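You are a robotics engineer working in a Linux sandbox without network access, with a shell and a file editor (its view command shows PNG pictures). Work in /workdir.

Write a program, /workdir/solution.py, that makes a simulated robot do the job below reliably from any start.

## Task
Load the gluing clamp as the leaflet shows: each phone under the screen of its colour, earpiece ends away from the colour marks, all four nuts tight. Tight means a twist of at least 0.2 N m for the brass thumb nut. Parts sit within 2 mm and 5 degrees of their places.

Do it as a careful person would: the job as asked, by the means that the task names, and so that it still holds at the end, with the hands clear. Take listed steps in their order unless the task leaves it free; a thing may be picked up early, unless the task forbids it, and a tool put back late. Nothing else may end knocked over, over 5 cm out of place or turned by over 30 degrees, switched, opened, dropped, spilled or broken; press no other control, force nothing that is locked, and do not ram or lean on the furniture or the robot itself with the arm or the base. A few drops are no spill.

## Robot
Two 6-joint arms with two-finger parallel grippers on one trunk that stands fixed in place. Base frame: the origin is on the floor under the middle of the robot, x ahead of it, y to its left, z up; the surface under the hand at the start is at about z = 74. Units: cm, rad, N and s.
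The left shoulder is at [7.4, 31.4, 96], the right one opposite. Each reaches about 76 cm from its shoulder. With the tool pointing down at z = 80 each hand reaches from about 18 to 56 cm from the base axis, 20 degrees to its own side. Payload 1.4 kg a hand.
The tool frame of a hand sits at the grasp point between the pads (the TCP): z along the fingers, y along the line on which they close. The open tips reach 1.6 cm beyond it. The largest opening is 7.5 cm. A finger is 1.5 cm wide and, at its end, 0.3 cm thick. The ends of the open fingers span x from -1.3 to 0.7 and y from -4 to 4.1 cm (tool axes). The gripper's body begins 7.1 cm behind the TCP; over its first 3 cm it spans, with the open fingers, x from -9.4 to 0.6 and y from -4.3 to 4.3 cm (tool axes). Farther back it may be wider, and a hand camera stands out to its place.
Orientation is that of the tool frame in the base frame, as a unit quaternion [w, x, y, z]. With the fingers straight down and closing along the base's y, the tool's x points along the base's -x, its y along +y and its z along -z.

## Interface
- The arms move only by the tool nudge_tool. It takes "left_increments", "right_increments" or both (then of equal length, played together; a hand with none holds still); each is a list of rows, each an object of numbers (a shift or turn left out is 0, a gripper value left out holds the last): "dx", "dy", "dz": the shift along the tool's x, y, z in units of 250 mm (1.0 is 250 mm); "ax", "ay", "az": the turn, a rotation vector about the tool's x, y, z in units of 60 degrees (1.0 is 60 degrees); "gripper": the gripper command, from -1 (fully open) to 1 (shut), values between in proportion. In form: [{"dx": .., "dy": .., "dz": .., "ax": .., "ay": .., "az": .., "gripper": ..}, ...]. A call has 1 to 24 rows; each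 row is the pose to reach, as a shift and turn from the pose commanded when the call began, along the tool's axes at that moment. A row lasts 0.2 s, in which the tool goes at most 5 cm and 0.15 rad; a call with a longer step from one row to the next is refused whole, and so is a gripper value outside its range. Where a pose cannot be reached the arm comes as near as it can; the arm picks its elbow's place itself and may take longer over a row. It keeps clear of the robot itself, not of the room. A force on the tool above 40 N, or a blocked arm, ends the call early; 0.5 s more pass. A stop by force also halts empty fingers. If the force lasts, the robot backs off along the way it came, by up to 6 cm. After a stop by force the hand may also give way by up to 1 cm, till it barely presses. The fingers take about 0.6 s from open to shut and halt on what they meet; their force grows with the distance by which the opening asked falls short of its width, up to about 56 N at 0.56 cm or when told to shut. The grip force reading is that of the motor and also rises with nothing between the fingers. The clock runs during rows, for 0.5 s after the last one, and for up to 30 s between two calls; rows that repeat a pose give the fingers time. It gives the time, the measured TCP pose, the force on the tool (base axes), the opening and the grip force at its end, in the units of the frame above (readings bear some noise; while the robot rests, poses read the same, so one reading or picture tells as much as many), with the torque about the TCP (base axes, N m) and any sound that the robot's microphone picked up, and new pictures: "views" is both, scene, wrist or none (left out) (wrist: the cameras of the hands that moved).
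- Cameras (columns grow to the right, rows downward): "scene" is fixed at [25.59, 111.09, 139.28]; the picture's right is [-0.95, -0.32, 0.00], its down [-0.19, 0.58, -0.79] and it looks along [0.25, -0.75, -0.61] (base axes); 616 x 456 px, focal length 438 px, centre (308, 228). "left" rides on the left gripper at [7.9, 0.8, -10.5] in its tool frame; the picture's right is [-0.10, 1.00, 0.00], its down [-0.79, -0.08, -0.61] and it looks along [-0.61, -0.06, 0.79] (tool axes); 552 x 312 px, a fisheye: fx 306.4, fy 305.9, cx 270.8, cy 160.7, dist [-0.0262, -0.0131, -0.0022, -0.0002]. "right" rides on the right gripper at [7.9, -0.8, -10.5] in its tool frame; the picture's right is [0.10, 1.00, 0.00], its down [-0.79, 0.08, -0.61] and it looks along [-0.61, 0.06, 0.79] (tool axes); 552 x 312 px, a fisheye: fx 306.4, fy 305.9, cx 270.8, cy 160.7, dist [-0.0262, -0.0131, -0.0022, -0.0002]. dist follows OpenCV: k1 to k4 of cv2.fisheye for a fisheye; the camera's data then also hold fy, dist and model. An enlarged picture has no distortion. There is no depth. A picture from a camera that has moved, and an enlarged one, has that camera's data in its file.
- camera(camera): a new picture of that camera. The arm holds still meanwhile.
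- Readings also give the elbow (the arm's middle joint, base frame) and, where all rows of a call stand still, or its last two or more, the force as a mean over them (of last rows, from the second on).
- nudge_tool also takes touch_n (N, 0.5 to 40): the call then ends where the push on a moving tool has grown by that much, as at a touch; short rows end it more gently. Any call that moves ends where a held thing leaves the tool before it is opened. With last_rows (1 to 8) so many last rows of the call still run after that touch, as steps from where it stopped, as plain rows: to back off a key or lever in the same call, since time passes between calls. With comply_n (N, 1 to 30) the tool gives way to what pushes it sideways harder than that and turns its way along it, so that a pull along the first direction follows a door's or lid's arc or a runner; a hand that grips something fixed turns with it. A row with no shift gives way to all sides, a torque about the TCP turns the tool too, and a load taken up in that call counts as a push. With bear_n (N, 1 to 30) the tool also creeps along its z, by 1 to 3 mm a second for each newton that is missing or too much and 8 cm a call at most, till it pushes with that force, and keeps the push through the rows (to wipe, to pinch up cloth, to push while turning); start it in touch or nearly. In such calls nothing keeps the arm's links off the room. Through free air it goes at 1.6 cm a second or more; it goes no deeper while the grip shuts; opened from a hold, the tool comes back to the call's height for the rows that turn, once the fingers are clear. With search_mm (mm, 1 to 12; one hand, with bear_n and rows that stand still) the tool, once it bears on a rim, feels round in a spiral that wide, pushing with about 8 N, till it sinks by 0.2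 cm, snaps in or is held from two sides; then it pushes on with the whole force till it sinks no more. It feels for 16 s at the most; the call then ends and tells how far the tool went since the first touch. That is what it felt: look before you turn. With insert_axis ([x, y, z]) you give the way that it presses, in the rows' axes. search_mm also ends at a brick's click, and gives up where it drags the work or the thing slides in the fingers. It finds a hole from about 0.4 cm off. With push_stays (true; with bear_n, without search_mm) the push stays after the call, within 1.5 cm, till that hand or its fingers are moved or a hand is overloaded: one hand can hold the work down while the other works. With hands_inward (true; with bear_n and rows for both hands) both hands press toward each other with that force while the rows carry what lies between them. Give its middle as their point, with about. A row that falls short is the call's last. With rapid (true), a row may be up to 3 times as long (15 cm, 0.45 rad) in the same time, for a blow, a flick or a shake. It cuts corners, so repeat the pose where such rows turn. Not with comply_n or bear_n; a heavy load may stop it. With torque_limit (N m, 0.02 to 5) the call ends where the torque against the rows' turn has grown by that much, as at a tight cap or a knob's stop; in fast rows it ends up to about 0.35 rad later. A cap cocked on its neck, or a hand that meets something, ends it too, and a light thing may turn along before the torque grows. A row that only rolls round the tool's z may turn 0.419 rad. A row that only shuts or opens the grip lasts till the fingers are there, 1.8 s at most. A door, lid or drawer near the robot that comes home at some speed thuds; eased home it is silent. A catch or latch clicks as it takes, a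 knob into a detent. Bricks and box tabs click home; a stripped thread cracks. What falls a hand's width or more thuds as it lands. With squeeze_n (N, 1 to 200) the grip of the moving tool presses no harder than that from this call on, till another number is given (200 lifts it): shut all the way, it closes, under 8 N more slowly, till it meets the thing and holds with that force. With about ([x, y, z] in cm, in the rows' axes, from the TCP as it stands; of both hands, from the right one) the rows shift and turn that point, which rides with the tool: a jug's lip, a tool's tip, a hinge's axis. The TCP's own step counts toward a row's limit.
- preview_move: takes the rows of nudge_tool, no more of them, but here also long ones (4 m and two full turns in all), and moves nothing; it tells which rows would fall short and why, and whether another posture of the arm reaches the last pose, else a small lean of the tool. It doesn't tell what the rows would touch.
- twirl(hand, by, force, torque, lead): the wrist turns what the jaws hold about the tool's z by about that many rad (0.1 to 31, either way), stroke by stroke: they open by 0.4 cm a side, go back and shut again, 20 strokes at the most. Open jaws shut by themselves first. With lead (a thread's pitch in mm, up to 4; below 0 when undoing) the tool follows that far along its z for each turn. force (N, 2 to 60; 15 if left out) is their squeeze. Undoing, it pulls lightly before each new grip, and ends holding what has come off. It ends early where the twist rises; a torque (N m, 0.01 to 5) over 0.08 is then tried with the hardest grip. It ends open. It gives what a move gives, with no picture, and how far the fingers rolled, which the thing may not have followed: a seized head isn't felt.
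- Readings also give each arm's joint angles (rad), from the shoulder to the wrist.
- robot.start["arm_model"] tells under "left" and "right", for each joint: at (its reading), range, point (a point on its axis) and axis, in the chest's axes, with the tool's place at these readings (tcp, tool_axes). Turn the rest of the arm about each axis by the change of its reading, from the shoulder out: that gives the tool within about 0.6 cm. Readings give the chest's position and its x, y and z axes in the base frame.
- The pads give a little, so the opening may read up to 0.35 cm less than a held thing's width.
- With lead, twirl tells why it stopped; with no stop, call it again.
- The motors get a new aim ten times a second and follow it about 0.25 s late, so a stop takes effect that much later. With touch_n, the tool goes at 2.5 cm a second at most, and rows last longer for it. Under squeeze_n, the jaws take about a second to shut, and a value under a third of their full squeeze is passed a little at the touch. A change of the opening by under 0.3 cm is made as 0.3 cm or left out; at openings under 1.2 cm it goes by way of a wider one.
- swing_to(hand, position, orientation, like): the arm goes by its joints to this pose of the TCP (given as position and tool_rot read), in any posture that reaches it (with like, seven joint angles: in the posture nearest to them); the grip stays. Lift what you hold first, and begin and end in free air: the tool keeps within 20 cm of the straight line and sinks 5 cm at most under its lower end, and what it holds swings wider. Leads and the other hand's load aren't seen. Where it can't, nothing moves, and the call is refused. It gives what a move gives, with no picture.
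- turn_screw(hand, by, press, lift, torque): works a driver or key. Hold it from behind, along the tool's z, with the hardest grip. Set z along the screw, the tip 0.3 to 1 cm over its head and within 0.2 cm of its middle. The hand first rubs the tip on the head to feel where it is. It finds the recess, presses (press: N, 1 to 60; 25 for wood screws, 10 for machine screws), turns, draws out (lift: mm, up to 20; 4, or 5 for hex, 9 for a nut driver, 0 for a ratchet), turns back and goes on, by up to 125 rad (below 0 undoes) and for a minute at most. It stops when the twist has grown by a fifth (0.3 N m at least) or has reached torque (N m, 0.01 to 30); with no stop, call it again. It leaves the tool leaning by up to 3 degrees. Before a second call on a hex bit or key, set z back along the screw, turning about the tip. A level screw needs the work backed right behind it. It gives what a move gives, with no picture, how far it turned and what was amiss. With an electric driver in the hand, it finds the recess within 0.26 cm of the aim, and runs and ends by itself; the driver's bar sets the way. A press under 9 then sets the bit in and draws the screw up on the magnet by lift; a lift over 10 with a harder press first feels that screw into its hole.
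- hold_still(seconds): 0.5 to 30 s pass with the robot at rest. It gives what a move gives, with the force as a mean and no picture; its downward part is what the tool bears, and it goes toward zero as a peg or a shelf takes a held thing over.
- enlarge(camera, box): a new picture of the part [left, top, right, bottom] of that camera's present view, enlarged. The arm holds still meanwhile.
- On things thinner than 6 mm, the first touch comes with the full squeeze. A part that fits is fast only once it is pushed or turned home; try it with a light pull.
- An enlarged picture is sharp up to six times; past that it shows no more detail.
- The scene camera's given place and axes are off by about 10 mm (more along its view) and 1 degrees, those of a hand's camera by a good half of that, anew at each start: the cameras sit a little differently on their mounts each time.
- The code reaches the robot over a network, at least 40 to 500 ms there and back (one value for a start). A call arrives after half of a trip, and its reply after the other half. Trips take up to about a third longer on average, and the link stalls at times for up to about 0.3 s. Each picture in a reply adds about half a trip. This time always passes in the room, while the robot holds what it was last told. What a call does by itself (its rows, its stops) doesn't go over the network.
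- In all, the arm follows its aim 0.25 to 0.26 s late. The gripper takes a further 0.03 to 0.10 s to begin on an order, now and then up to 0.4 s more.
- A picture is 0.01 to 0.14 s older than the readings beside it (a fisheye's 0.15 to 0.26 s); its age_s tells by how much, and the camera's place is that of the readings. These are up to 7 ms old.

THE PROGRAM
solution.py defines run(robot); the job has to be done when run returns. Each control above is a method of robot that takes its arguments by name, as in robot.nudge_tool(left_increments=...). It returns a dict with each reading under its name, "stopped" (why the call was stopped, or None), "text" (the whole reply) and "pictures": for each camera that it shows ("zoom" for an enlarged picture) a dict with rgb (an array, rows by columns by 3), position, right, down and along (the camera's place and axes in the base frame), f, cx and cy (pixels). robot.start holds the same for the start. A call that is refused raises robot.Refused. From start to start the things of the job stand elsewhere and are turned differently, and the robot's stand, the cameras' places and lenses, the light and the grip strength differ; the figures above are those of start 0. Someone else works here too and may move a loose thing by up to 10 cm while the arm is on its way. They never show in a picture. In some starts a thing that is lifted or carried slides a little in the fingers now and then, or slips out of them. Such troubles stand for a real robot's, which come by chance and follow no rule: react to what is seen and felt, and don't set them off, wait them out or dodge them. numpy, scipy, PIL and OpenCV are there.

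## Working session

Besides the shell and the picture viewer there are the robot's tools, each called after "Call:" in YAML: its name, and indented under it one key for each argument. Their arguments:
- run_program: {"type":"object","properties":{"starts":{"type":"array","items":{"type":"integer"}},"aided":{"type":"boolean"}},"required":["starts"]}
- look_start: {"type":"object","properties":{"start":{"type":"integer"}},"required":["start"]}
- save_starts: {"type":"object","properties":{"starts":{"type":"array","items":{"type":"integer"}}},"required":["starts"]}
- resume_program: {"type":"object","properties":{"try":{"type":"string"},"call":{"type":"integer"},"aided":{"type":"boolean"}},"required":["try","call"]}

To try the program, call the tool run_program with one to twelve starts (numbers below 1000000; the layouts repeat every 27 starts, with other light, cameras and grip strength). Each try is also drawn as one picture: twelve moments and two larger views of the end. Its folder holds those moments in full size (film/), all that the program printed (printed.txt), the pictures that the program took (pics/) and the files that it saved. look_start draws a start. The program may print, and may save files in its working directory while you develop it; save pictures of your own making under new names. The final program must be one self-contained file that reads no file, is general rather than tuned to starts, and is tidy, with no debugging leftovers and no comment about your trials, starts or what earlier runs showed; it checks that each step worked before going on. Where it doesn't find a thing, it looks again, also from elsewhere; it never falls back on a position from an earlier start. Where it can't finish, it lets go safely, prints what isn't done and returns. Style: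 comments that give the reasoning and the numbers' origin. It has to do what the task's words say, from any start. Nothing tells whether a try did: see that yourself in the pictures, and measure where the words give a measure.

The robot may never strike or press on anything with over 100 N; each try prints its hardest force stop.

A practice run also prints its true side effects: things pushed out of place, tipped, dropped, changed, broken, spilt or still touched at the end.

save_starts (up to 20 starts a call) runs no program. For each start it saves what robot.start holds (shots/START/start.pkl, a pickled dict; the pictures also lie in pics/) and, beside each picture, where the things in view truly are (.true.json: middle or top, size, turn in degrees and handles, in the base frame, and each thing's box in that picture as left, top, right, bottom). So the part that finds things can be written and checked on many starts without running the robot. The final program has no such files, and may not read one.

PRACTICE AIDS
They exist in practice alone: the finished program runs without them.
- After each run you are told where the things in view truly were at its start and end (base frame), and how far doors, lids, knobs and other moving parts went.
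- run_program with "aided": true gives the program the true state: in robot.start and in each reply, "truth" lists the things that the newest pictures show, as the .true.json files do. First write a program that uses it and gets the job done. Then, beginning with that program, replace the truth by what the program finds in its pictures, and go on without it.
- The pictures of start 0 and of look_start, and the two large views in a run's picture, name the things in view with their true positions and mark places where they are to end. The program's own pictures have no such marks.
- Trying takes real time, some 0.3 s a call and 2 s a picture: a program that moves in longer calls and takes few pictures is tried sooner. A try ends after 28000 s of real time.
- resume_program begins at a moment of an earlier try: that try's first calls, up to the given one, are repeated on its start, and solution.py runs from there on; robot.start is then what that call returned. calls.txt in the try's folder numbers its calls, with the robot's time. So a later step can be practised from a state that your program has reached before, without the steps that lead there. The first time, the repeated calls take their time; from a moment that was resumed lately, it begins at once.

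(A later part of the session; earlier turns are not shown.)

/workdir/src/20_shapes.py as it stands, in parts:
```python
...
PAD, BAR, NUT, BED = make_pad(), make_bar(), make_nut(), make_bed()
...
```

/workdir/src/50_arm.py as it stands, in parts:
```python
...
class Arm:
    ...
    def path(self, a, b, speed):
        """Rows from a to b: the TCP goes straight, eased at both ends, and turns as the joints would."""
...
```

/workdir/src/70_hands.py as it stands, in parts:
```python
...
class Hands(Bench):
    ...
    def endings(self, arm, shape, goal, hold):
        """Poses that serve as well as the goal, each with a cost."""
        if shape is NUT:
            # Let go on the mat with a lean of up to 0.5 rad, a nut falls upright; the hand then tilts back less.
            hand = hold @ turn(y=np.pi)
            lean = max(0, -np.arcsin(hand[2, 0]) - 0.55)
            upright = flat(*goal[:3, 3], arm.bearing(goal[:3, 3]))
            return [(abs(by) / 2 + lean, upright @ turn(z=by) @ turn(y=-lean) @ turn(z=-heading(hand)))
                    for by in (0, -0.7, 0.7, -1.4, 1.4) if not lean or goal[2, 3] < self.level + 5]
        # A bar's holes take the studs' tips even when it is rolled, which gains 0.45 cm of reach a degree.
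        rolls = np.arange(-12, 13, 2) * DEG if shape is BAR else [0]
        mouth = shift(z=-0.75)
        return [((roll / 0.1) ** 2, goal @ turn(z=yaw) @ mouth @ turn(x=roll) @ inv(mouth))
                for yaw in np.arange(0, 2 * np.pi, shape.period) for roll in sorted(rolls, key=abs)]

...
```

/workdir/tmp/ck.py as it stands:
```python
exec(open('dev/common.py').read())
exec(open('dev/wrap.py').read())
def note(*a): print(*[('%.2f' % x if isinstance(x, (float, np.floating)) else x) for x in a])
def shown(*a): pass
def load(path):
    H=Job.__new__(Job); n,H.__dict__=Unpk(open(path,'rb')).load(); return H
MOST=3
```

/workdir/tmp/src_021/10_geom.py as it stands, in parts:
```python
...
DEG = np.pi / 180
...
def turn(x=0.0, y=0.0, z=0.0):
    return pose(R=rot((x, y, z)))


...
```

```bash
cd /workdir; cat src/80_nuts* src/90_job* dev/wrap.py dev/x6.py tmp/plan.py tools/build.sh
```

```text
# ---------------------------------------------------------------- turning the nuts

NUT_DOWN = PHONE['gold'].thick + SCREEN['gold'].thick + PAD.thick + PLATEN.thick + BAR.thick + NUT.thick
TIGHT = 0.35  # N m: the 0.2 asked, and room for the error of a twist reckoned from the motors
AJAR = 3.9  # the opening between strokes


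class Nuts(Hands):
    """The far nuts are out of reach of an upright hand, so a tilted one swings round the stud."""

    def stroke(self, nut, widest):
        """The hand's tilt, and its headings over the widest clockwise stroke that it can make round the nut."""
        arm, obstacles, ways = self.left, self.obstacles(nut), []
        centre = shift(*apply(self.bed.T, (*nut.seat[:2, 3], NUT_DOWN)))
        yaws = arm.bearing(centre[:3, 3]) + np.arange(12, -13, -1) * 0.125
        for tilt in STEEP_TILTS:
            costs = np.array([self.pose_cost(arm, centre @ nut_pinch(1.0, yaw, tilt), AJAR, obstacles)
                              for yaw in yaws])
            ways += [(costs[i:j].max() + (tilt / 0.45) ** 2 + abs(i + j - 25) / 50 - 4 * np.log(j - i - 1), tilt, yaws[i:j])
                     for i in range(25) for j in range(i + 3, min(i + int(widest / 0.125), 24) + 2)]
        cost, tilt, yaws = min(ways, key=cost_of)
        if cost == np.inf:
            raise Trouble('the hand finds no room to turn a nut')
        note('STROKE', nut.seat[:3, 3], cost, tilt / DEG, (yaws[[0, -1]] - arm.bearing(centre[:3, 3])) / DEG)  # dev
        return tilt, yaws

    def spot_nut(self, nut):
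        """Refreshes how far down its stud a nut is."""
        picture = self.left.look(CLOSE_UP)
        self.spot_bed(picture) or self.spot_bed(self.left.look())
        stud = np.sign(nut.seat[:2, 3]) * (STUD_U, STUD_V)
        seen = max((picture.sight(NUT, self.bed.T @ shift(*stud, nut.seat[2, 3] + w), 0.2, (0.1, 0.2, 0.01, 0.01))
                    for w in (0, -0.3, 0.3)), key=lambda s: s.share)
        shown(picture, NUT, seen)  # dev
        note('NUT', seen.share, seen.count, (inv(self.bed.T) @ seen.T)[:3, 3] - (*stud, 0))  # dev
        if seen.share < 0.4:
            raise Trouble('a nut is not made out on its stud')
        nut.T, nut.seat = seen.T, inv(self.bed.T) @ seen.T

    def wind(self, nut, widest, squeeze, enough):
        """Turns a nut on till enough(twist) says so; the squeeze lets the fingers slip before harm is done.

        Returns the number of strokes.
        """
        arm, (tilt, yaws) = self.left, self.stroke(nut, widest)

        def grasp(yaw, depth=1.0):
            return shift(*nut.T[:3, 3]) @ nut_pinch(depth, yaw, tilt)

        def swing(yaws, depth=1.0):
            aims, _ = arm.lead([arm.solve(grasp(yaw, depth)) for yaw in yaws])
            arm.play(aims + aims[-1:] * 3)
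            note('arc', gap(grasp(yaws[-1], depth), arm.T) * [1, 1, 1, 57, 57, 57], arm.reply['left_ft_force'], arm.reply['left_moment'], arm.opening)  # dev
            return arm.reply['left_moment'][2]
        self.travel(arm, arm.within_reach(lifted(grasp(yaws[0]), 3)), opening=AJAR)
        self.spot_nut(nut)
        arm.go(grasp(yaws[0]), speed=1.0)
        self.spot_nut(nut)
        # A stroke with open fingers shows what the joints' own friction adds to the reading.
        idle = swing(yaws)
        for count in range(1, 60):
            swing(yaws[::-1])
            self.spot_nut(nut)
            arm.relax()
            arm.grip(0, squeeze)
            if not self.holds(arm, NUT):
                raise Trouble('the fingers missed a nut')
            # Aimed a little low, the hand sets the threads into each other and follows them.
            twist = swing(yaws, 1.12) - idle
            note('TWIST', count, squeeze, twist, arm.reply['left_grip_force'])  # dev
            arm.relax()
            arm.grip(AJAR)
            if enough(twist):
                self.withdraw(arm)
                return count
        raise Trouble('a nut does not get tight')

    def tighten(self):
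        nuts = sorted((t for t in self.things if t.shape is NUT), key=lambda t: -t.seat[0, 3])
        for nut in nuts:
            self.wind(nut, 3.0, 10, lambda twist: twist > 0.15 or nut.seat[2, 3] < NUT_DOWN + 0.15)
            ckpt(self, 'run down')  # dev


# ---------------------------------------------------------------- the job

def leaflet():
    """The leaflet's steps: for each, the parts with their seats in the bed's frame."""
    steps, w = [], 0.0
    for shapes in (PHONE, SCREEN, dict.fromkeys(COLOURS, PAD), dict.fromkeys(COLOURS, PLATEN)):
        w += shapes['gold'].thick
        steps.append([(shapes[colour], shift(0, NEST_V[colour], w)) for colour in COLOURS])
    steps.append([(BAR, flat(side * STUD_U, 0, w + BAR.thick, np.pi / 2)) for side in (-1, 1)])
    # A nut drops 0.8 cm over a stud's tip before the threads meet.
    steps.append([(NUT, shift(su * STUD_U, sv * STUD_V, STUD_TOP + NUT.thick - 0.8)) for su, sv in CORNERS[::-1]])
    return steps


STEPS = leaflet()
SEATS = [seat for step in STEPS for seat in step]


class Job(Nuts):
    """Decides what to do next from where the things are, so that a mishap is mended like any other state."""

    def seated(self, shape, seat):
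        return next((t for t in self.things
                     if t.shape is shape and t.seat is not None and norm((t.seat - seat)[:2, 3]) < 1), None)

    def next_step(self):
        """The number of the first step that is not done, and its free seats."""
        for number, step in enumerate(STEPS):
            free = [(shape, seat) for shape, seat in step if not self.seated(shape, seat)]
            if free:
                return number, free
        return len(STEPS), []

    def stray(self):
        """The topmost of the things that lie on the bed but not in their place."""
        return max((t for t in self.things if t.seat is None and self.bed.covers(t.T[:3, 3])),
                   key=lambda t: t.T[2, 3], default=None)

    def seat_for(self, thing, seats):
        return min((seat for shape, seat in seats if shape is thing.shape),
                   key=lambda seat: norm((self.bed.T @ seat - thing.T)[:2, 3]))

    def landing(self, shape, seat):
        """Where the hand has to bring a part: bars and nuts to the studs' tips."""
        return self.bed.T @ (lifted(seat, STUD_TOP + shape.thick - seat[2, 3]) if shape in (BAR, NUT) else seat)

    def clear(self, thing, T, margin):
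        """Whether the thing would have that much room all round if it lay at T."""
        points = self.obstacles(thing)
        return not Thing(thing.shape, T).covers(points[points[:, 2] > T[2, 3] - thing.shape.thick + 0.3], margin).any()

    def free_spots(self, thing):
        """Poses, in groups by preference, to lay a thing down for a new hold: on a bare stand or on the mat."""
        shape = thing.shape
        yaws = np.arange(0, shape.period or 0.1, np.pi / 6)
        if shape not in (BAR, NUT):
            yield [lifted(T, shape.thick - SCREEN['gold'].thick) @ turn(z=yaw) for T in self.stands
                   for yaw in yaws if abs(np.sin(yaw)) < 0.6]
        for us, vs in (((-13.5,), (0, 9, -9)), ((-14, -8, -3, 1), (20, -20)), ((-14, -8, -3), (25, -25, 31, -31))):
            yield [self.bed.T @ flat(u, v, shape.thick - BED.thick, yaw) for u in us for v in vs for yaw in yaws]

    def relay(self, thing, seat):
        """The cheapest (cost, arm, hold, spot) to a spot from which the left arm can finish, or None."""
        best, goal = (np.inf,), self.landing(thing.shape, seat)
        arms = [arm for arm in self.arms if self.best_hold(arm, thing, thing.T, thing.T)]
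        least = self.best_hold(self.left, thing, goal, goal) if arms else None
        for spots in self.free_spots(thing) if least else ():
            for spot in spots:
                onward = self.clear(thing, spot, 1.5) and self.best_hold(self.left, thing, spot, goal)
                for arm in arms if onward and onward[0] < best[0] else ():
                    way = self.best_hold(arm, thing, thing.T, spot)
                    if way and way[0] + onward[0] < best[0]:
                        best = way[0] + onward[0], arm, *way[1:]
            if best[0] < least[0] + 4:
                break
        return best if best[0] < np.inf else None

    def rake(self, thing):
        """The best (arm, way, end) to push a thing toward where it can be pinched with ease, or None."""
        arm, obstacles, start = self.nearer(thing.T[:3, 3]), self.obstacles(thing), flat(*thing.T[:3, 3], heading(thing.T))

        def tool(point, tilt, roll):
            point = apply(start, point - (0, 0, thing.shape.thick - 0.2))
            return pose(point) @ tool_axes(arm.bearing(point), tilt) @ turn(z=roll) @ shift(*-TIP)

        def awkwardness(T):
            # Where there is no hold yet, the nearer the wrist of a tilted one comes, the better.
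            wrists = [apply(T @ pinch(0, -3, yaw, TILTS[-1]), -arm.chain.hand) for yaw in (0, np.pi)]
            beyond = norm((wrists - arm.chain.base)[:, :2]).min() - 53
            hold = self.best_hold(arm, thing, T, T) if beyond < 1 else None
            return min(hold[0], 12) if hold else 14 + max(beyond, 0)
        best = awkwardness(start), None
        for points, poses in shoves(thing.shape):
            # Rolled so that the fingers' flat side leads, the hand can tilt more and reach 5 cm farther.
            sideways = (inv(tool(points[0], 0, 0)) @ start)[1, :3] @ (points[1] - points[0])
            rolled = [(tilt, np.sign(sideways) * np.pi / 2) for tilt in (43 * DEG, 49 * DEG, 55 * DEG)]
            for tilt, roll in [(tilt, 0) for tilt in STEEP_TILTS[2:]] + rolled * int(abs(sideways) > 1.2):
                way = [tool(point, tilt, roll) for point in points]
                costs = [self.pose_cost(arm, T, 0, obstacles) for T in way]
                if max(costs[:5]) < 1.5:
                    break
            for n in range(1, len(way)):
                end = start @ poses[n]
                if max(costs[:n + 1]) == np.inf or not self.clear(thing, end, min(0.8, 0.3 * n - 0.9)):
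                    break
                if n % 2 and n > 1:
                    cost = awkwardness(end) + 0.1 * n + 0.2 * max(costs[:n + 1])
                    best = min(best, (cost, (arm, [inv(start) @ T for T in way[:n + 1]], poses[n])), key=cost_of)
        return best[1]

    def place(self, thing, seat, hold, end):
        note('PLAN', thing.shape.name, thing.T[:3, 3], 'to', seat[:3, 3], 'hold', hold[:3, 3], 180 - slope(hold) / DEG, 'roll', slope(end) / DEG)  # dev
        end = inv(self.bed.T) @ end
        # A close look may show that a thing on the bed is in its place after all.
        if self.approach(self.left, thing, hold) and not (
                self.bed.covers(thing.T[:3, 3]) and self.check(self.left.look(CLOSE_UP), thing, seat)):
            self.take(self.left, thing, hold)
            self.put(self.left, thing, end, seat)

    def move(self, thing, arm, hold, spot):
        note('RELAY', arm.side, thing.shape.name, thing.T[:3, 3], 'to', spot[:3, 3], heading(spot) / DEG, 'hold', hold[:3, 3], 180 - slope(hold) / DEG)  # dev
        if self.approach(arm, thing, hold):
            self.take(arm, thing, hold)
            self.set_down(arm, thing, spot)

    def shove(self, thing, arm, way, end):
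        note('RAKE', arm.side, thing.shape.name, thing.T[:3, 3], heading(thing.T) / DEG, 'by', gap(thing.T, thing.T @ end) * [1, 1, 1, 57, 57, 57], 'from', apply(way[0], TIP), len(way) - 1, 180 - slope(way[0]) / DEG)  # dev
        planned = thing.T
        self.look_at(thing)
        if norm(gap(planned, thing.T) * (1, 1, 0, 0, 0, 6)) < 1.2:
            self.push(arm, thing, way, end)
            self.look_at(thing)

    def next_things(self, free):
        """The things to deal with next, each with its seat, nearest first."""
        wanted = [t for t in self.things if t.seat is None and any(t.shape is shape for shape, _ in free)]
        # What lies loose on the bed is in the way, and goes first.
        stray = self.stray()
        if stray:
            return [(stray, self.seat_for(stray, free if stray in wanted else SEATS))]
        return [(t, next(seat for shape, seat in free if shape is t.shape))
                for t in sorted(wanted, key=lambda t: norm((t.T - self.bed.T)[:2, 3]))]

    def advance(self, free):
        """Brings one thing to its seat, or else nearer to it."""
        shapes, pairs = [shape for shape, _ in free], self.next_things(free)
        ways = [(self.best_hold(self.left, t, t.T, self.landing(t.shape, seat)), t, seat)
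                for t, seat in pairs if t.shape in shapes]
        direct = min(((way[0], t, seat, *way[1:]) for way, t, seat in ways if way), key=cost_of, default=(np.inf,))
        note('direct cost', direct[0])  # dev
        # An awkward hold is riskier than a second pick.
        for thing, seat in pairs if direct[0] > 2.5 else ():
            way = self.relay(thing, seat)
            if way and way[0] < direct[0] - 1:
                return self.move(thing, *way[1:])
        if direct[0] < np.inf:
            return self.place(*direct[1:])
        if self.missing(shapes):
            self.search(shapes)
            if self.missing(shapes):
                raise Trouble(f'a {shapes[0].kind} is not found')
            return
        for thing, seat in pairs:
            if not thing.followed:
                # From afar it may have been seen wrongly.
                thing.followed = True
                return self.lose(thing)
            way = not self.bed.covers(thing.T[:3, 3]) and self.rake(thing)
            if way:
                return self.shove(thing, *way)
            thing.followed = False
        raise Trouble(f'no hold is found for the {pairs[0][0].shape.name}')

    def take(self, arm, thing, hold):
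        """Picks a thing up; a screen leaves its stand behind as an obstacle."""
        self.pick(arm, thing, hold)
        place = self.load[2]
        if thing.shape.kind == 'screen' and abs(place[2, 3] - self.level - thing.shape.top) < 0.4 and not any(
                norm((place - T)[:2, 3]) < 3 for T in self.stands):
            self.stands.append(place)

    def recover(self):
        """Frees the hands: what is still held goes back to where it lay, what has fallen is looked for."""
        if self.load:
            arm, thing, place = self.load
            try:
                if self.holds(arm, thing.shape):
                    self.withdraw(arm, 2)
                    self.set_down(arm, thing, place)
            except Trouble as trouble:
                print('While laying it back:', trouble)
        for arm in self.arms:
            with suppress(Trouble):
                if arm.T[2, 3] < self.level + 11:
                    arm.grip(min(arm.opening + 1.2, 7.5))
                    self.withdraw(arm, self.level + 12 - arm.T[2, 3])
        if self.load:
            thing, self.load = self.load[1], None
            self.lose(thing)

    def inspect(self):
        """Looks over the tops of the stacks. A part that seems out of place loses its seat and so gets a close look."""
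        tops = [thing for thing in self.things if thing.seat is not None and thing.shape not in (BAR, NUT)
                and not any(t.covers(thing.T[:3, 3], 1) and (t.T - thing.T)[2, 3] > 0.1 for t in self.things)]
        for picture in self.tour(*self.view_of(apply(self.bed.T, (-1, 0, 2)), 22, 0)) if tops else ():
            for thing in tops if self.spot_bed(picture) else ():
                seen = picture.sight(thing.shape, thing.T, 0.3, LEVEL, self.over(thing))
                miss = gap(thing.T, seen.T)
                note('INSPECT', thing.shape.name, seen.share, seen.colour, seen.cover, seen.count, miss * [1, 1, 1, 57, 57, 57])  # dev
                shown(picture, thing.shape, seen)  # dev
                if seen.cover > 0.35 and (seen.share < 0.4 or norm(miss[:2]) > 0.25 or abs(miss[5]) > 0.05):
                    thing.seat = None

    def load_bed(self):
        """Works till every part is in its seat."""
        furthest, doubt = 0, False
        for _ in range(120):
            number, free = self.next_step()
            ckpt(self, number)  # dev
            if number == STOP: return  # dev
            if number > furthest:
                furthest, doubt, self.failures = number, True, 0
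            try:
                if doubt and not self.stray():
                    doubt = False
                    self.inspect()
                elif not free:
                    return
                else:
                    self.advance(free)
            except Trouble as trouble:
                print('Trying again:', trouble)
                note('TROUBLE', trouble)  # dev
                if self.failures > MOST: raise  # dev
                self.failures, doubt = self.failures + 1, True
                self.recover()


def run(robot):
    job = Job(robot)
    job.survey()
    job.load_bed()


# ---- dev wrapper
import pickle, time, base64, zlib, sys, traceback, io
np.set_printoptions(suppress=True, precision=2, linewidth=220, floatmode='fixed')
LOG = None
NOTES = sys.stdout
RESUME = globals().get('RESUME')
STOP = None; MOST = 3
def note(*a):
    print('[%d %.0f]' % (LOG.n, LOG.t) if LOG else '', *[('%.2f' % x if isinstance(x, (float, np.floating)) else x) for x in a], file=NOTES, flush=True)
class Log:
    def __init__(s, robot):
        s.r = robot; s.L = []; s.start = robot.start; s.Refused = robot.Refused; s.n = 0; s.t = 0; s.seen = []; s.base = 0
        s.add('start', {}, robot.start, 0)
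    def add(s, n, k, r, dt):
        pics = {c: dict({a: b for a, b in p.items() if a != 'rgb'}, png=cv2.imencode('.jpg', np.asarray(p['rgb']), [1, 97, cv2.IMWRITE_JPEG_SAMPLING_FACTOR, 0x111111])[1]) for c, p in (r.get('pictures') or {}).items()}
        s.L.append((n, k, dict({a: b for a, b in r.items() if a not in ('pictures', 'text')}, real=dt), pics)); s.t = r.get('time_s', s.t)
    def __getattr__(s, n):
        if n.startswith('__'): raise AttributeError(n)
        f = getattr(s.r, n)
        def g(**k):
            t = time.time()
            try: r = f(**k)
            except s.Refused as e:
                note('REFUSED', n, e); s.n += 1; s.add(n, k, {}, 0); raise
            s.n += 1; s.add(n, k, r, time.time() - t); return r
        return g
    def save(s): pickle.dump(s.L, open('log.pkl', 'wb')); pickle.dump(s.seen, open('seen.pkl', 'wb'))
def shown(p, shape, seen): LOG.seen.append((p.n, shape.name, inv(p.T) @ seen.T, seen.share, inv(p.hand[0][1]) @ p.T, p.opening))
def all_shapes(): return {s.name: s for s in globals().values() if isinstance(s, Shape)} | {s.name: s for s in COUNT}
class Pk(pickle.Pickler):
    def persistent_id(s, o):
        if isinstance(o, Shape): return ('shape', o.name)
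        if isinstance(o, Log): return ('log', 0)
        if isinstance(o, type) and globals().get(o.__name__) is o and not o.__module__.startswith(('scipy', 'numpy')): return ('class', o.__name__)
        if isinstance(o, dict) and 'pictures' in o: return ('dict', {k: v for k, v in o.items() if k != 'pictures'})
class Unpk(pickle.Unpickler):
    def persistent_load(s, p): return all_shapes()[p[1]] if p[0] == 'shape' else LOG if p[0] == 'log' else globals()[p[1]] if p[0] == 'class' else p[1]
def ckpt(H, label=''):
    n = LOG.base + LOG.n
    with open('ck_%d.pkl' % n, 'wb') as f: Pk(f).dump((n, H.__dict__))
    note('CKPT', n, label)
def restore(cls):
    H = cls.__new__(cls); LOG.base, H.__dict__ = Unpk(io.BytesIO(zlib.decompress(base64.b64decode(RESUME)))).load(); return H
real_run = globals().get('run')
def run(robot):
    global LOG, NOTES
    NOTES = open('notes.txt', 'w')
    LOG = Log(robot); t = time.time(); c = time.process_time()
    try: (globals().get('experiment') or real_run)(LOG)
    except Exception as e: traceback.print_exc(file=NOTES); print('CRASH', repr(e))
    finally:
        note('END real %.0f cpu %.0f' % (time.time() - t, time.process_time() - c)); LOG.save()
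def experiment(robot):
    if RESUME: J = restore(Job)
    else:
        J = Job(robot); J.survey()
    J.load_bed()
    ckpt(J, 'loaded')
    J.tighten()
    nuts = sorted((t for t in J.things if t.shape is NUT), key=lambda t: -t.seat[0, 3])
    for squeeze, most, lim in ((10, 8, 0.12), (20, 4, 0.3), (30, 2, 0.5)):
        for nut in nuts:
            seen = []
            J.wind(nut, 1.3, squeeze, lambda tw: seen.append(tw) or len(seen) >= most or sum(t > lim for t in seen) >= 2)
        ckpt(J, 'round %d' % squeeze)
    J.park(J.left)
exec(open('tmp/ck.py').read())
np.set_printoptions(precision=1,floatmode='fixed')
def ckpt(*a): pass
class R: pass
class M(Job):
    def approach(s,*a): return True
    def take(s,arm,t,hold):
        if t.shape.kind=='screen' and not any(norm((t.T-T)[:2,3])<3 for T in s.stands): s.stands.append(t.T)
    def put(s,arm,t,end,seat):
        if t.shape is BAR and not s.drawn:
            l=min(STUD_U - apply(inv(s.bed.T), arm.chain.base)[0] - 51,3.8)
            if l>1: s.drawn=l; s.move_bed(shift(-l)@s.bed.T); print('  drawn',l)
        t.seat=seat; t.T=s.bed.T@seat
    def set_down(s,arm,t,spot): t.T=spot
    def push(s,arm,t,way,end): t.T=t.T@end
    def look_at(s,t): pass
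    def lose(s,t): print('  look',t.shape.name)
    def inspect(s): pass
    def look_at(s,t): pass
    def search(s,*a): print('search')
    def recover(s): raise SystemExit
def truth(n):
    T={}
    for c in ['scene','left','right']:
        for t in json.load(open(f'shots/{n}/pics/000_{c}.true.json'))['things']: T[(t['name'],tuple(t['centre']))]=t
    return list(T.values())
def mock(n):
    r=R(); r.start=pickle.load(open(f'shots/{n}/start.pkl','rb')); J=M(r)
    for t in truth(n):
        w=t['name'].split(); col=[c for c in COLOURS if c in w]
        sh=BED if 'bed' in w else PHONE[col[0]] if 'phone' in w else SCREEN[col[0]] if 'screen' in w else PAD if 'pad' in w else PLATEN if 'platen' in w else BAR if 'bar' in w else NUT if 'nut' in w else None
        if sh is None: continue
        yaw=(t['yaw']+90+90*(sh is BAR))*DEG
        th=Thing(sh,flat(*t['centre'][:2],74+sh.top,yaw))
        if sh is NUT: th.T=shift(z=-.4)@th.T@turn(z=-yaw)@turn(y=-.8)
        if sh is BED: J.bed=th
        else: J.things.append(th)
    bx,by=J.bed.T[:2,3]
    while sum(t.shape is NUT for t in J.things)<4:
        th=Thing(NUT,flat(bx-J.random.uniform(21,25),by+J.random.uniform(-20,20),75.8))
        if J.clear(th,th.T,1.5): J.things.append(th)
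    return J
if __name__=='__main__':
  quiet='q' in sys.argv
  _n=note
  def note(*a):
    if not(quiet and (a[0]=='PLAN' and a[7]<30 and a[9]<3 or a[0]=='direct cost')): _n(*a,' %.0fs'%(time.time()-t0))
  for n in [a for a in sys.argv[1:] if a!='q']:
    J=mock(n); print('== start',n,J.bed.T[:2,3],[(t.shape.name,t.T[:2,3],round(heading(t.T)/DEG)) for t in J.things if t.shape is BAR],[s.name for s in J.missing(COUNT)]); t0=time.time()
    try: J.load_bed()
    except SystemExit: print('FAILED')
    else:
      for t in J.things:
        if t.shape is NUT: J.stroke(t,3.0)
#!/bin/bash
# [CK=runs/x/ck_N.pkl] build.sh [experiment.py] : dev build;  build.sh final : final build
cd /workdir
if [ "$1" = final ]; then cat src/[0-9]*.py | grep -v '# dev$' > solution.py
else ( cat src/[0-9]*.py; [ -n "$CK" ] && python3 -c "import sys,zlib,base64;print('RESUME =',base64.b64encode(zlib.compress(open(sys.argv[1],'rb').read())))" $CK; cat dev/wrap.py "$@" ) > solution.py; fi
python3 -m py_compile solution.py && wc -l solution.py
```

```bash
cd /workdir; python3 - <<'E'
import sys; sys.path.insert(0,'tools'); from ed import *
sub(70,"rolls = np.arange(-12, 13, 2) * DEG if shape is BAR else [0]","rolls = np.arange(-10, 11) * DEG if shape is BAR else [0]")
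sub(70,"return [((roll / 0.1) ** 2, goal @ turn(z=yaw)","return [((roll / 0.06) ** 2, goal @ turn(z=yaw)")
E
timeout 550 python3 tmp/plan.py q 6 12 2>&1 | grep -v "^RELAY\|^RAKE" | cut -c1-200
```

```text
== start 6 [56.7 15.0] [('bar', array([44.5, 15.0]), 90), ('bar', array([39.9, 15.0]), 90)] []
PLAN blue screen [ 42.1 -15.0  75.5] to [ 0.0 -8.4  0.9] hold [-0.2  0.0  1.3] 34.00 roll 0.00  2s
  look pad
  look platen
  drawn 3.3000000000000043
PLAN bar [39.9 15.0 75.4] to [3.6 0.0 3.5] hold [-2.4  0.0  0.8] 23.00 roll 3.00  8s
STROKE [ -3.6 -13.3   5.7] -11.17 23.00 [ 71.6 -71.6]  10s
STROKE [  3.6 -13.3   5.7] -8.27 39.00 [ 50.1 -50.1]  10s
STROKE [-3.6 13.3  5.7] -12.71 0.00 [ 85.9 -85.9]  10s
STROKE [ 3.6 13.3  5.7] -12.12 16.00 [ 85.9 -85.9]  10s
== start 12 [61.7 15.0] [('bar', array([49.5, 15.0]), 90), ('bar', array([44.9, 15.0]), 90)] []
PLAN blue phone [47.1 58.2 75.0] to [ 0.0 -8.4  0.6] hold [0.3 0.0 1.0] 34.00 roll 0.00  0s
PLAN blue screen [47.1 -6.0 75.5] to [ 0.0 -8.4  0.9] hold [-0.2  0.0  1.3] 34.00 roll 0.00  1s
  look pad
PLAN pad [68.9 57.0 75.2] to [ 0.0 -8.4  1.7] hold [-4.8  0.0  0.7] 39.00 roll 0.00  6s
PLAN platen [47.1 -6.0 76.0] to [ 0.0 -8.4  2.5] hold [-0.7  0.0  0.8] 34.00 roll 0.00  7s
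PLAN bar [49.5 15.0 75.4] to [-3.6  0.0  3.5] hold [-1.4  0.0  0.8] 23.00 roll 4.00  7s
  drawn 3.8
PLAN bar [44.9 15.0 75.4] to [3.6 0.0 3.5] hold [-1.3  0.0  0.7] 29.00 roll 10.00  8s
PLAN nut [38.2  5.8 75.8] to [  3.6 -13.3   5.7] hold [-1.2  0.0  0.4] 39.00 roll 0.00  8s
STROKE [ -3.6 -13.3   5.7] -9.35 34.00 [ 57.3 -57.3]  9s
STROKE [  3.6 -13.3   5.7] -6.61 47.00 [ 43.0 -43.0]  9s
STROKE [-3.6 13.3  5.7] -12.62 8.00 [ 85.9 -85.9]  9s
STROKE [ 3.6 13.3  5.7] -9.62 29.00 [ 57.3 -57.3]  9s
```

```bash
cd /workdir; sed -i 's/^STOP = None; MOST = 3/STOP = None; MOST = 4/' dev/wrap.py; tools/build.sh dev/x6.py
```

```text
2102 solution.py
```

Call:
run_program:
  starts: [0,1,3,6,9,12,13,7]

```text
start 0: the program ran to its end; ended at 1546 s after 905 calls; force stops 0; side effects: none; picture: runs/022_start0/film.png
truly, at the start (base frame, cm): gluing clamp bed middle [51.7, 30.0, 77.6], turned -90.0 degrees; open white phone middle [35.2, 60.7, 74.8], turned 94.0 degrees; white replacement screen middle [37.1, 9.0, 75.4], turned -90.0 degrees; orange foam pad middle [53.3, 69.0, 74.8], turned -90.0 degrees; black platen middle [53.3, 9.0, 74.8], turned -90.0 degrees; open gold phone middle [37.1, 51.0, 74.8], turned -90.0 degrees; gold replacement screen middle [37.1, -9.0, 75.4], turned -90.0 degrees; orange foam pad middle [49.4, 59.3, 74.8], turned -102.0 degrees; black platen middle [59.9, -4.4, 74.8], turned 83.0 degrees; open blue phone middle [35.8, 73.0, 74.8], turned -110.0 degrees; blue replacement screen middle [37.1, 0.0, 75.4], turned -90.0 degrees; orange foam pad middle [53.3, 51.0, 74.8], turned -90.0 degrees; black platen middle [54.3, -18.8, 74.6], turned 160.0 degrees; red clamp bar middle [39.5, 30.0, 74.9], turned -90.0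 degrees; red clamp bar middle [34.9, 30.0, 74.9], turned -90.0 degrees; brass thumb nut middle [28.2, 40.0, 75.1], turned -109.0 degrees
truly, at the end (base frame, cm): gluing clamp bed middle [51.7, 30.0, 77.6], turned -90.0 degrees; open white phone middle [51.7, 38.4, 76.2], turned -90.0 degrees; white replacement screen middle [51.7, 38.5, 76.6], turned -90.0 degrees; orange foam pad middle [51.8, 21.6, 77.1], turned -90.0 degrees; black platen middle [51.7, 38.4, 77.9], turned -90.0 degrees; open gold phone middle [51.7, 30.0, 76.2], turned -90.0 degrees; gold replacement screen middle [51.7, 30.0, 76.6], turned -90.0 degrees; orange foam pad middle [51.7, 30.0, 77.1], turned -90.0 degrees; black platen middle [51.6, 30.0, 77.9], turned 90.0 degrees; open blue phone middle [51.7, 21.6, 76.2], turned -90.0 degrees; blue replacement screen middle [51.7, 21.5, 76.6], turned -90.0 degrees; orange foam pad middle [51.8, 38.4, 77.1], turned -90.0 degrees; black platen middle [51.7, 21.6, 77.9], turned -90.0 degrees; red clamp bar middle [48.1, 30.1, 78.8], turned -90.0 degrees; red clamp bar middle [55.3, 29.9, 78.8], turned -90.0 degrees; brass thumb nut middle [48.1, 16.7, 80.7], turned 165.0 degrees
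Trying again: the left arm stopped: ["row 1 (row 1: the arm would meet the robot's body; short by 0.4 cm and 0.0 rad)"]
CRASH Trouble('the fingers missed a nut')

start 1: the program ran to its end; ended at 1444 s after 806 calls; force stops 0; side effects: none; picture: runs/022_start1/film.png
truly, at the start (base frame, cm): gluing clamp bed middle [46.7, 15.0, 77.6], turned -90.0 degrees; open white phone middle [32.1, 45.0, 74.8], turned -90.0 degrees; white replacement screen middle [32.1, -6.0, 75.4], turned -90.0 degrees; orange foam pad middle [48.3, 60.5, 74.8], turned 34.0 degrees; black platen middle [48.3, -6.0, 74.8], turned -90.0 degrees; open gold phone middle [32.1, 36.0, 74.8], turned -90.0 degrees; gold replacement screen middle [32.1, -24.0, 75.4], turned -90.0 degrees; orange foam pad middle [53.1, 49.2, 74.8], turned -81.0 degrees; black platen middle [46.1, -17.8, 74.8], turned 104.0 degrees; open blue phone middle [31.4, 57.3, 74.8], turned 46.0 degrees; blue replacement screen middle [32.1, -15.0, 75.4], turned -90.0 degrees; orange foam pad middle [47.9, 39.7, 74.8], turned -67.0 degrees; black platen middle [49.2, -30.6, 74.8], turned -120.0 degrees; red clamp bar middle [34.5, 15.0, 74.9], turned -90.0 degrees; red clamp bar middle [29.9, 15.0, 74.9], turned -90.0 degrees; brass thumb nut middle [22.2, 21.6, 74.7], turned -7.0 degrees
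truly, at the end (base frame, cm): gluing clamp bed middle [46.7, 15.0, 77.6], turned -90.0 degrees; open white phone middle [46.7, 23.4, 76.2], turned -90.0 degrees; white replacement screen middle [46.7, 23.4, 76.6], turned -90.0 degrees; orange foam pad middle [46.7, 6.6, 77.1], turned -90.0 degrees; black platen middle [46.6, 23.4, 77.9], turned -90.0 degrees; open gold phone middle [46.7, 15.0, 76.2], turned -90.0 degrees; gold replacement screen middle [46.6, 15.0, 76.6], turned -90.0 degrees; orange foam pad middle [46.7, 15.0, 77.1], turned -90.0 degrees; black platen middle [46.7, 15.0, 77.9], turned 90.0 degrees; open blue phone middle [46.7, 6.6, 76.2], turned -90.0 degrees; blue replacement screen middle [46.6, 6.6, 76.6], turned -90.0 degrees; orange foam pad middle [46.7, 23.4, 77.1], turned -90.0 degrees; black platen middle [46.7, 6.6, 77.9], turned -90.0 degrees; red clamp bar middle [43.0, 15.1, 78.8], turned -90.0 degrees; red clamp bar middle [50.2, 15.1, 78.8], turned -90.0 degrees; brass thumb nut middle [50.3, 1.7, 80.7], turned 34.0 degrees
Trying again: the left arm stopped: ["row 3 (row 3: the arm would meet the robot's body; short by 0.5 cm and 0.0 rad)"]
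Trying again: the left arm stopped: ["row 1 (row 1: the arm would meet the robot's body; short by 1.1 cm and 0.0 rad)"]
Trying again: the left arm stopped: ["row 2 (row 2: the arm would meet the robot's body; short by 2.7 cm and 0.017 rad)"]
Trying again: the left arm stopped: ["row 2 (row 2: the arm would meet the robot's body; short by 1.8 cm and 0.017 rad)"]
Trying again: the left arm stopped: ["row 2 (row 2: the arm would meet the robot's body; short by 2.0 cm and 0.017 rad)"]
Trying again: the left arm stopped: ["row 2 (row 2: the arm would meet the robot's body; short by 2.1 cm and 0.017 rad)"]
CRASH Trouble('the left arm stopped: ["row 2 (row 2: the arm would meet the robot\'s body; short by 2.1 cm and 0.017 rad)"]')

start 3: the program ran to its end; ended at 1114 s after 615 calls; force stops 0; side effects: none; picture: runs/022_start3/film.png
truly, at the start (base frame, cm): gluing clamp bed middle [51.7, 20.0, 77.6], turned -90.0 degrees; open white phone middle [37.1, 50.0, 74.8], turned -90.0 degrees; white replacement screen middle [37.1, -1.0, 75.4], turned -90.0 degrees; orange foam pad middle [53.3, 61.9, 74.8], turned 111.0 degrees; black platen middle [47.5, -11.8, 74.8], turned -158.0 degrees; open gold phone middle [37.1, 41.0, 74.8], turned -90.0 degrees; gold replacement screen middle [37.1, -19.0, 75.4], turned -90.0 degrees; orange foam pad middle [53.3, 50.0, 74.8], turned -90.0 degrees; black platen middle [60.0, -12.2, 74.8], turned -156.0 degrees; open blue phone middle [31.1, 65.5, 74.8], turned -50.0 degrees; blue replacement screen middle [37.1, -10.0, 75.4], turned -90.0 degrees; orange foam pad middle [53.3, 41.0, 74.8], turned -90.0 degrees; black platen middle [53.4, -26.1, 74.7], turned 179.0 degrees; red clamp bar middle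 [39.5, 20.0, 74.9], turned -90.0 degrees; red clamp bar middle [34.9, 20.0, 74.9], turned -90.0 degrees; brass thumb nut middle [27.0, 28.5, 75.0], turned 84.0 degrees
truly, at the end (base frame, cm): gluing clamp bed middle [51.7, 20.0, 77.6], turned -90.0 degrees; orange foam pad middle [51.8, 11.6, 77.2], turned 90.0 degrees; black platen middle [51.6, 28.5, 77.9], turned -90.0 degrees; open gold phone middle [51.7, 20.0, 76.2], turned -90.0 degrees; gold replacement screen middle [51.7, 20.0, 76.6], turned -90.0 degrees; black platen middle [56.4, -13.5, 74.8], turned -157.0 degrees; open blue phone middle [51.7, 11.6, 76.2], turned -90.0 degrees; blue replacement screen middle [51.7, 11.5, 76.6], turned -90.0 degrees; black platen middle [51.6, 20.0, 77.9], turned 90.0 degrees; red clamp bar middle [39.5, 20.0, 74.9], turned -90.0 degrees; red clamp bar middle [34.9, 20.0, 74.9], turned -90.0 degrees; brass thumb nut middle [27.0, 28.5, 75.0], turned 84.0 degrees; brass thumb nut middle [27.5, 48.1, 74.9], turned 98.0 degrees; brass thumb nut middle [30.4, 5.3, 75.1], turned -143.0 degrees; gluing lesson board middle [44.5, 20.0, 74.6], turned -90.0 degrees; leaflet middle [76.3, 20.0, 87.3], turned -92.0 degrees
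Trying again: the fingers missed the gold screen
Trying again: the platen does not lie between the fingers as planned
Trying again: the platen does not lie between the fingers as planned
Trying again: the platen does not lie between the fingers as planned
Trying again: the platen does not lie between the fingers as planned
Trying again: the platen does not lie between the fingers as planned
Trying again: the platen does not lie between the fingers as planned
CRASH Trouble('the platen does not lie between the fingers as planned')

start 6: the program ran to its end; ended at 1742 s after 1084 calls; force stops 0; side effects: cure base is still touched; picture: runs/022_start6/film.png
truly, at the start (base frame, cm): gluing clamp bed middle [56.7, 15.0, 77.6], turned -90.0 degrees; open white phone middle [42.1, 45.0, 74.8], turned -90.0 degrees; white replacement screen middle [42.1, -6.0, 75.4], turned -90.0 degrees; orange foam pad middle [57.5, 58.8, 74.8], turned -164.0 degrees; black platen middle [58.3, -6.0, 74.8], turned -90.0 degrees; open gold phone middle [42.1, 36.0, 74.8], turned -90.0 degrees; gold replacement screen middle [42.1, -24.0, 75.4], turned -90.0 degrees; orange foam pad middle [58.3, 45.0, 74.8], turned -90.0 degrees; black platen middle [64.8, -14.4, 74.8], turned 98.0 degrees; open blue phone middle [44.0, 59.7, 74.8], turned 108.0 degrees; blue replacement screen middle [42.1, -15.0, 75.4], turned -90.0 degrees; orange foam pad middle [58.3, 36.0, 74.8], turned -90.0 degrees; black platen middle [62.3, -29.4, 74.8], turned -4.0 degrees; red clamp bar middle [44.5, 15.0, 74.9], turned -90.0 degrees; red clamp bar middle [39.9, 15.0, 74.9], turned -90.0 degrees; brass thumb nut middle [32.1, 38.5, 74.9], turned 172.0 degrees
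truly, at the end (base frame, cm): gluing clamp bed middle [54.7, 14.9, 77.6], turned -92.0 degrees; open white phone middle [55.1, 23.3, 76.2], turned -92.0 degrees; white replacement screen middle [55.1, 23.3, 76.6], turned -92.0 degrees; orange foam pad middle [54.5, 6.5, 77.1], turned 88.0 degrees; black platen middle [55.1, 23.3, 77.9], turned -92.0 degrees; open gold phone middle [54.8, 14.8, 76.2], turned -92.0 degrees; gold replacement screen middle [54.7, 14.8, 76.6], turned -92.0 degrees; orange foam pad middle [54.9, 14.8, 77.1], turned -92.0 degrees; black platen middle [54.8, 14.9, 77.9], turned 88.0 degrees; open blue phone middle [54.5, 6.4, 76.2], turned -92.0 degrees; blue replacement screen middle [54.5, 6.4, 76.6], turned -92.0 degrees; orange foam pad middle [55.2, 23.2, 77.1], turned -92.0 degrees; black platen middle [54.4, 6.5, 77.9], turned 88.0 degrees; red clamp bar middle [44.3, 14.9, 74.9], turned -90.0 degrees; red clamp bar middle [51.2, 14.9, 78.8], turned -92.0 degrees; brass thumb nut middle [32.0, 38.5, 74.9], turned 172.0 degrees
Trying again: the left arm stopped: stopped in row 3 (left hand): the arm was blocked; the commanded pose is now the measured one
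Trying again: the left arm stopped: stopped in row 3 (left hand): the arm was blocked; the commanded pose is now the measured one
Trying again: the left arm stopped: stopped in row 3 (left hand): the arm was blocked; the commanded pose is now the measured one
Trying again: the fingers did not get down beside the bar
Trying again: the fingers did not get down beside the bar
Trying again: the fingers did not get down beside the bar
CRASH Trouble('the fingers did not get down beside the bar')

start 9: the program ran to its end; ended at 1175 s after 610 calls; force stops 0; side effects: none; picture: runs/022_start9/film.png
truly, at the start (base frame, cm): gluing clamp bed middle [51.7, 30.0, 77.6], turned -90.0 degrees; open white phone middle [37.1, 60.0, 74.8], turned -90.0 degrees; white replacement screen middle [37.1, 9.0, 75.4], turned -90.0 degrees; orange foam pad middle [58.7, 72.4, 74.8], turned 40.0 degrees; black platen middle [53.3, 9.0, 74.8], turned -90.0 degrees; open gold phone middle [37.1, 51.0, 74.8], turned -90.0 degrees; gold replacement screen middle [37.1, -9.0, 75.4], turned -90.0 degrees; orange foam pad middle [53.3, 60.0, 74.8], turned -90.0 degrees; black platen middle [53.3, 0.0, 74.8], turned -90.0 degrees; open blue phone middle [37.1, 69.0, 74.8], turned -90.0 degrees; blue replacement screen middle [37.1, 0.0, 75.4], turned -90.0 degrees; orange foam pad middle [53.3, 51.0, 74.8], turned -90.0 degrees; black platen middle [53.6, -12.6, 74.8], turned -177.0 degrees; red clamp bar middle [39.5, 30.0, 74.9], turned -90.0 degrees; red clamp bar middle [34.9, 30.0, 74.9], turned -90.0 degrees; brass thumb nut middle [28.1, 12.6, 75.1], turned 18.0 degrees
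truly, at the end (base frame, cm): gluing clamp bed middle [51.7, 30.0, 77.6], turned -90.0 degrees; open white phone middle [51.7, 38.4, 76.2], turned -90.0 degrees; white replacement screen middle [51.7, 38.5, 76.6], turned -90.0 degrees; orange foam pad middle [51.6, 21.6, 77.2], turned -90.0 degrees; black platen middle [51.6, 38.4, 77.9], turned -90.0 degrees; open gold phone middle [51.7, 30.0, 76.2], turned -90.0 degrees; gold replacement screen middle [51.7, 30.0, 76.6], turned -90.0 degrees; orange foam pad middle [51.7, 30.0, 77.1], turned -90.0 degrees; black platen middle [51.7, 30.0, 77.9], turned -90.0 degrees; open blue phone middle [51.7, 21.6, 76.2], turned -90.0 degrees; blue replacement screen middle [51.7, 21.6, 76.6], turned -90.0 degrees; orange foam pad middle [51.7, 38.4, 77.1], turned -90.0 degrees; black platen middle [53.6, -12.6, 74.8], turned -177.0 degrees; red clamp bar middle [39.5, 30.0, 74.9], turned -90.0 degrees; red clamp bar middle [34.9, 30.0, 74.9], turned -90.0 degrees; brass thumb nut middle [28.1, 12.6, 75.1], turned 17.0 degrees
Trying again: the pad was not where it had been seen
Trying again: the left arm does not reach [64.90 71.00 75.40]
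Trying again: the platen was not where it had been seen
Trying again: the platen was not where it had been seen
Trying again: the platen does not lie between the fingers as planned
Trying again: the platen does not lie between the fingers as planned
Trying again: the platen was not where it had been seen
Trying again: the platen was not where it had been seen
CRASH Trouble('the platen was not where it had been seen')

start 12: the program ran to its end; ended at 2873 s after 1498 calls; force stops 0; side effects: none; picture: runs/022_start12/film.png
truly, at the start (base frame, cm): gluing clamp bed middle [61.7, 15.0, 77.6], turned -90.0 degrees; open white phone middle [47.1, 45.0, 74.8], turned -90.0 degrees; white replacement screen middle [47.1, -6.0, 75.4], turned -90.0 degrees; orange foam pad middle [65.8, 59.9, 74.8], turned -131.0 degrees; black platen middle [63.3, -6.0, 74.8], turned -90.0 degrees; open gold phone middle [47.1, 36.0, 74.8], turned -90.0 degrees; gold replacement screen middle [47.1, -24.0, 75.4], turned -90.0 degrees; orange foam pad middle [63.3, 45.0, 74.8], turned -90.0 degrees; black platen middle [66.1, -14.4, 74.8], turned 94.0 degrees; open blue phone middle [47.1, 58.2, 74.8], turned 4.0 degrees; blue replacement screen middle [47.1, -15.0, 75.4], turned -90.0 degrees; orange foam pad middle [63.3, 36.0, 74.8], turned -90.0 degrees; black platen middle [54.4, -31.9, 74.7], turned -75.0 degrees; red clamp bar middle [49.5, 15.0, 74.9], turned -90.0 degrees; red clamp bar middle [44.9, 15.0, 74.9], turned -90.0 degrees; brass thumb nut middle [38.2, 28.2, 75.1], turned -99.0 degrees
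truly, at the end (base frame, cm): gluing clamp bed middle [59.4, 15.5, 77.6], turned -90.0 degrees; open white phone middle [59.4, 23.9, 76.2], turned -90.0 degrees; white replacement screen middle [59.4, 23.9, 76.6], turned -90.0 degrees; orange foam pad middle [59.6, 7.1, 77.1], turned -89.0 degrees; black platen middle [59.4, 24.0, 77.9], turned -90.0 degrees; open gold phone middle [59.4, 15.5, 76.2], turned -90.0 degrees; gold replacement screen middle [59.4, 15.5, 76.6], turned -90.0 degrees; orange foam pad middle [59.9, 15.5, 77.1], turned -89.0 degrees; black platen middle [59.3, 15.6, 77.9], turned 90.0 degrees; open blue phone middle [59.5, 7.1, 76.2], turned -90.0 degrees; blue replacement screen middle [59.5, 7.1, 76.6], turned -90.0 degrees; orange foam pad middle [59.5, 23.9, 77.1], turned -90.0 degrees; black platen middle [59.5, 7.2, 77.9], turned -89.0 degrees; red clamp bar middle [44.1, 15.7, 74.9], turned -89.0 degrees; red clamp bar middle [47.5, 10.6, 74.9], turned 83.0 degrees; brass thumb nut middle [38.1, 28.2, 75.1], turned -99.0 degrees
Trying again: the fingers missed the gold screen
Trying again: the left arm stopped: stopped in row 3 (left hand): the arm was blocked; the commanded pose is now the measured one
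Trying again: the bar does not go onto its studs
Trying again: no hold is found for the bar
Trying again: no hold is found for the bar
Trying again: no hold is found for the bar
Trying again: no hold is found for the bar
CRASH Trouble('no hold is found for the bar')

start 13: the program ran to its end; ended at 1616 s after 964 calls; force stops 2, the hardest at 67 N; side effects: cure platen0 is still touched; picture: runs/022_start13/film.png
truly, at the start (base frame, cm): gluing clamp bed middle [56.7, 25.0, 77.6], turned -90.0 degrees; open white phone middle [36.1, 54.0, 74.8], turned -100.0 degrees; white replacement screen middle [42.1, 4.0, 75.4], turned -90.0 degrees; orange foam pad middle [59.3, 67.2, 74.8], turned 37.0 degrees; black platen middle [58.3, 4.0, 74.8], turned -90.0 degrees; open gold phone middle [42.1, 46.0, 74.8], turned -90.0 degrees; gold replacement screen middle [42.1, -14.0, 75.4], turned -90.0 degrees; orange foam pad middle [58.3, 55.0, 74.8], turned -90.0 degrees; black platen middle [58.3, -5.0, 74.8], turned -90.0 degrees; open blue phone middle [42.3, 68.0, 74.8], turned 55.0 degrees; blue replacement screen middle [42.1, -5.0, 75.4], turned -90.0 degrees; orange foam pad middle [58.3, 46.0, 74.8], turned -90.0 degrees; black platen middle [58.3, -22.0, 74.7], turned 40.0 degrees; red clamp bar middle [44.5, 25.0, 74.9], turned -90.0 degrees; red clamp bar middle [39.9, 25.0, 74.9], turned -90.0 degrees; brass thumb nut middle [35.6, 33.7, 75.1], turned -25.0 degrees
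truly, at the end (base frame, cm): gluing clamp bed middle [54.9, 25.5, 77.6], turned -84.0 degrees; open white phone middle [54.1, 33.9, 76.2], turned -85.0 degrees; white replacement screen middle [54.1, 33.9, 76.6], turned -85.0 degrees; black platen middle [51.0, 33.8, 79.0], turned -101.0 degrees; open gold phone middle [54.9, 25.5, 76.2], turned -84.0 degrees; gold replacement screen middle [54.9, 25.5, 76.6], turned -84.0 degrees; orange foam pad middle [54.9, 25.6, 77.1], turned -84.0 degrees; black platen middle [54.8, 25.5, 77.9], turned -84.0 degrees; orange foam pad middle [55.4, 33.8, 77.1], turned -92.0 degrees; red clamp bar middle [44.6, 32.8, 74.9], turned -85.0 degrees; red clamp bar middle [45.6, 23.1, 77.4], turned -58.0 degrees; brass thumb nut middle [35.0, 33.2, 75.1], turned -34.0 degrees; brass thumb nut middle [35.2, 28.5, 75.1], turned -90.0 degrees; brass thumb nut middle [35.6, 19.5, 75.1], turned 119.0 degrees; brass thumb nut middle [32.4, 10.1, 74.9], turned -40.0 degrees; gluing lesson board middle [49.5, 25.0, 74.6], turned -90.0 degrees
Trying again: the fingers did not get down beside the bar
Trying again: the bar does not lie between the fingers as planned
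Trying again: the platen is not made out in the fingers
While laying it back: the platen is not made out in the fingers
Trying again: the fingers did not get down beside the bar
Trying again: the left arm stopped: stopped in row 6 (left hand): the force on the tool passed its limit at 67 N (the readings are from after the stop); the commanded pose is now the measured one
Trying again: the left arm stopped: stopped in row 2 (left hand): the force on the tool passed its limit at 57 N (the readings are from after the stop); the commanded pose is now the measured one
CRASH Trouble('the left arm stopped: stopped in row 2 (left hand): the force on the tool passed its limit at 57 N (the readings are from after the stop); the commanded pose is now the measured one')

start 7: the program ran to its end; ended at 2733 s after 1390 calls; force stops 0; side effects: cure nut2 is still touched; picture: runs/022_start7/film.png
truly, at the start (base frame, cm): gluing clamp bed middle [51.7, 20.0, 77.6], turned -90.0 degrees; open white phone middle [37.1, 50.0, 74.8], turned -90.0 degrees; white replacement screen middle [37.1, -1.0, 75.4], turned -90.0 degrees; orange foam pad middle [55.4, 61.7, 74.8], turned 54.0 degrees; black platen middle [53.3, -1.0, 74.8], turned -90.0 degrees; open gold phone middle [37.1, 41.0, 74.8], turned -90.0 degrees; gold replacement screen middle [37.1, -19.0, 75.4], turned -90.0 degrees; orange foam pad middle [53.3, 50.0, 74.8], turned -90.0 degrees; black platen middle [48.1, -12.0, 74.8], turned 149.0 degrees; open blue phone middle [36.8, 64.0, 74.8], turned 135.0 degrees; blue replacement screen middle [37.1, -10.0, 75.4], turned -90.0 degrees; orange foam pad middle [53.3, 41.0, 74.8], turned -90.0 degrees; black platen middle [57.2, -25.7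, 74.7], turned 99.0 degrees; red clamp bar middle [39.5, 20.0, 74.9], turned -90.0 degrees; red clamp bar middle [34.9, 20.0, 74.9], turned -90.0 degrees; brass thumb nut middle [30.0, 33.6, 75.1], turned -163.0 degrees
truly, at the end (base frame, cm): gluing clamp bed middle [51.7, 20.0, 77.6], turned -90.0 degrees; open white phone middle [51.7, 28.4, 76.2], turned -90.0 degrees; white replacement screen middle [51.7, 28.4, 76.6], turned -90.0 degrees; orange foam pad middle [51.7, 11.6, 77.1], turned 90.0 degrees; black platen middle [51.7, 28.3, 77.9], turned -90.0 degrees; open gold phone middle [51.7, 20.1, 76.2], turned -90.0 degrees; gold replacement screen middle [51.7, 20.1, 76.6], turned -90.0 degrees; orange foam pad middle [51.7, 20.1, 77.1], turned -90.0 degrees; black platen middle [51.6, 20.0, 77.9], turned 90.0 degrees; open blue phone middle [51.7, 11.6, 76.2], turned -90.0 degrees; blue replacement screen middle [51.6, 11.6, 76.6], turned -90.0 degrees; orange foam pad middle [51.7, 28.3, 77.1], turned -90.0 degrees; black platen middle [51.7, 11.6, 77.9], turned 90.0 degrees; red clamp bar middle [48.0, 20.1, 79.0], turned -90.0 degrees; red clamp bar middle [55.2, 20.0, 78.9], turned -90.0 degrees; brass thumb nut middle [55.3, 6.7, 80.1], turned 143.0 degrees
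Trying again: the left arm stopped: stopped in row 6 (left hand): the held thing left the tool; the commanded pose is now the measured one
Trying again: the fingers did not get down beside the blue phone
CRASH Trouble('the left arm stopped: stopped in row 22 (left hand): the held thing left the tool; the commanded pose is now the measured one')
```

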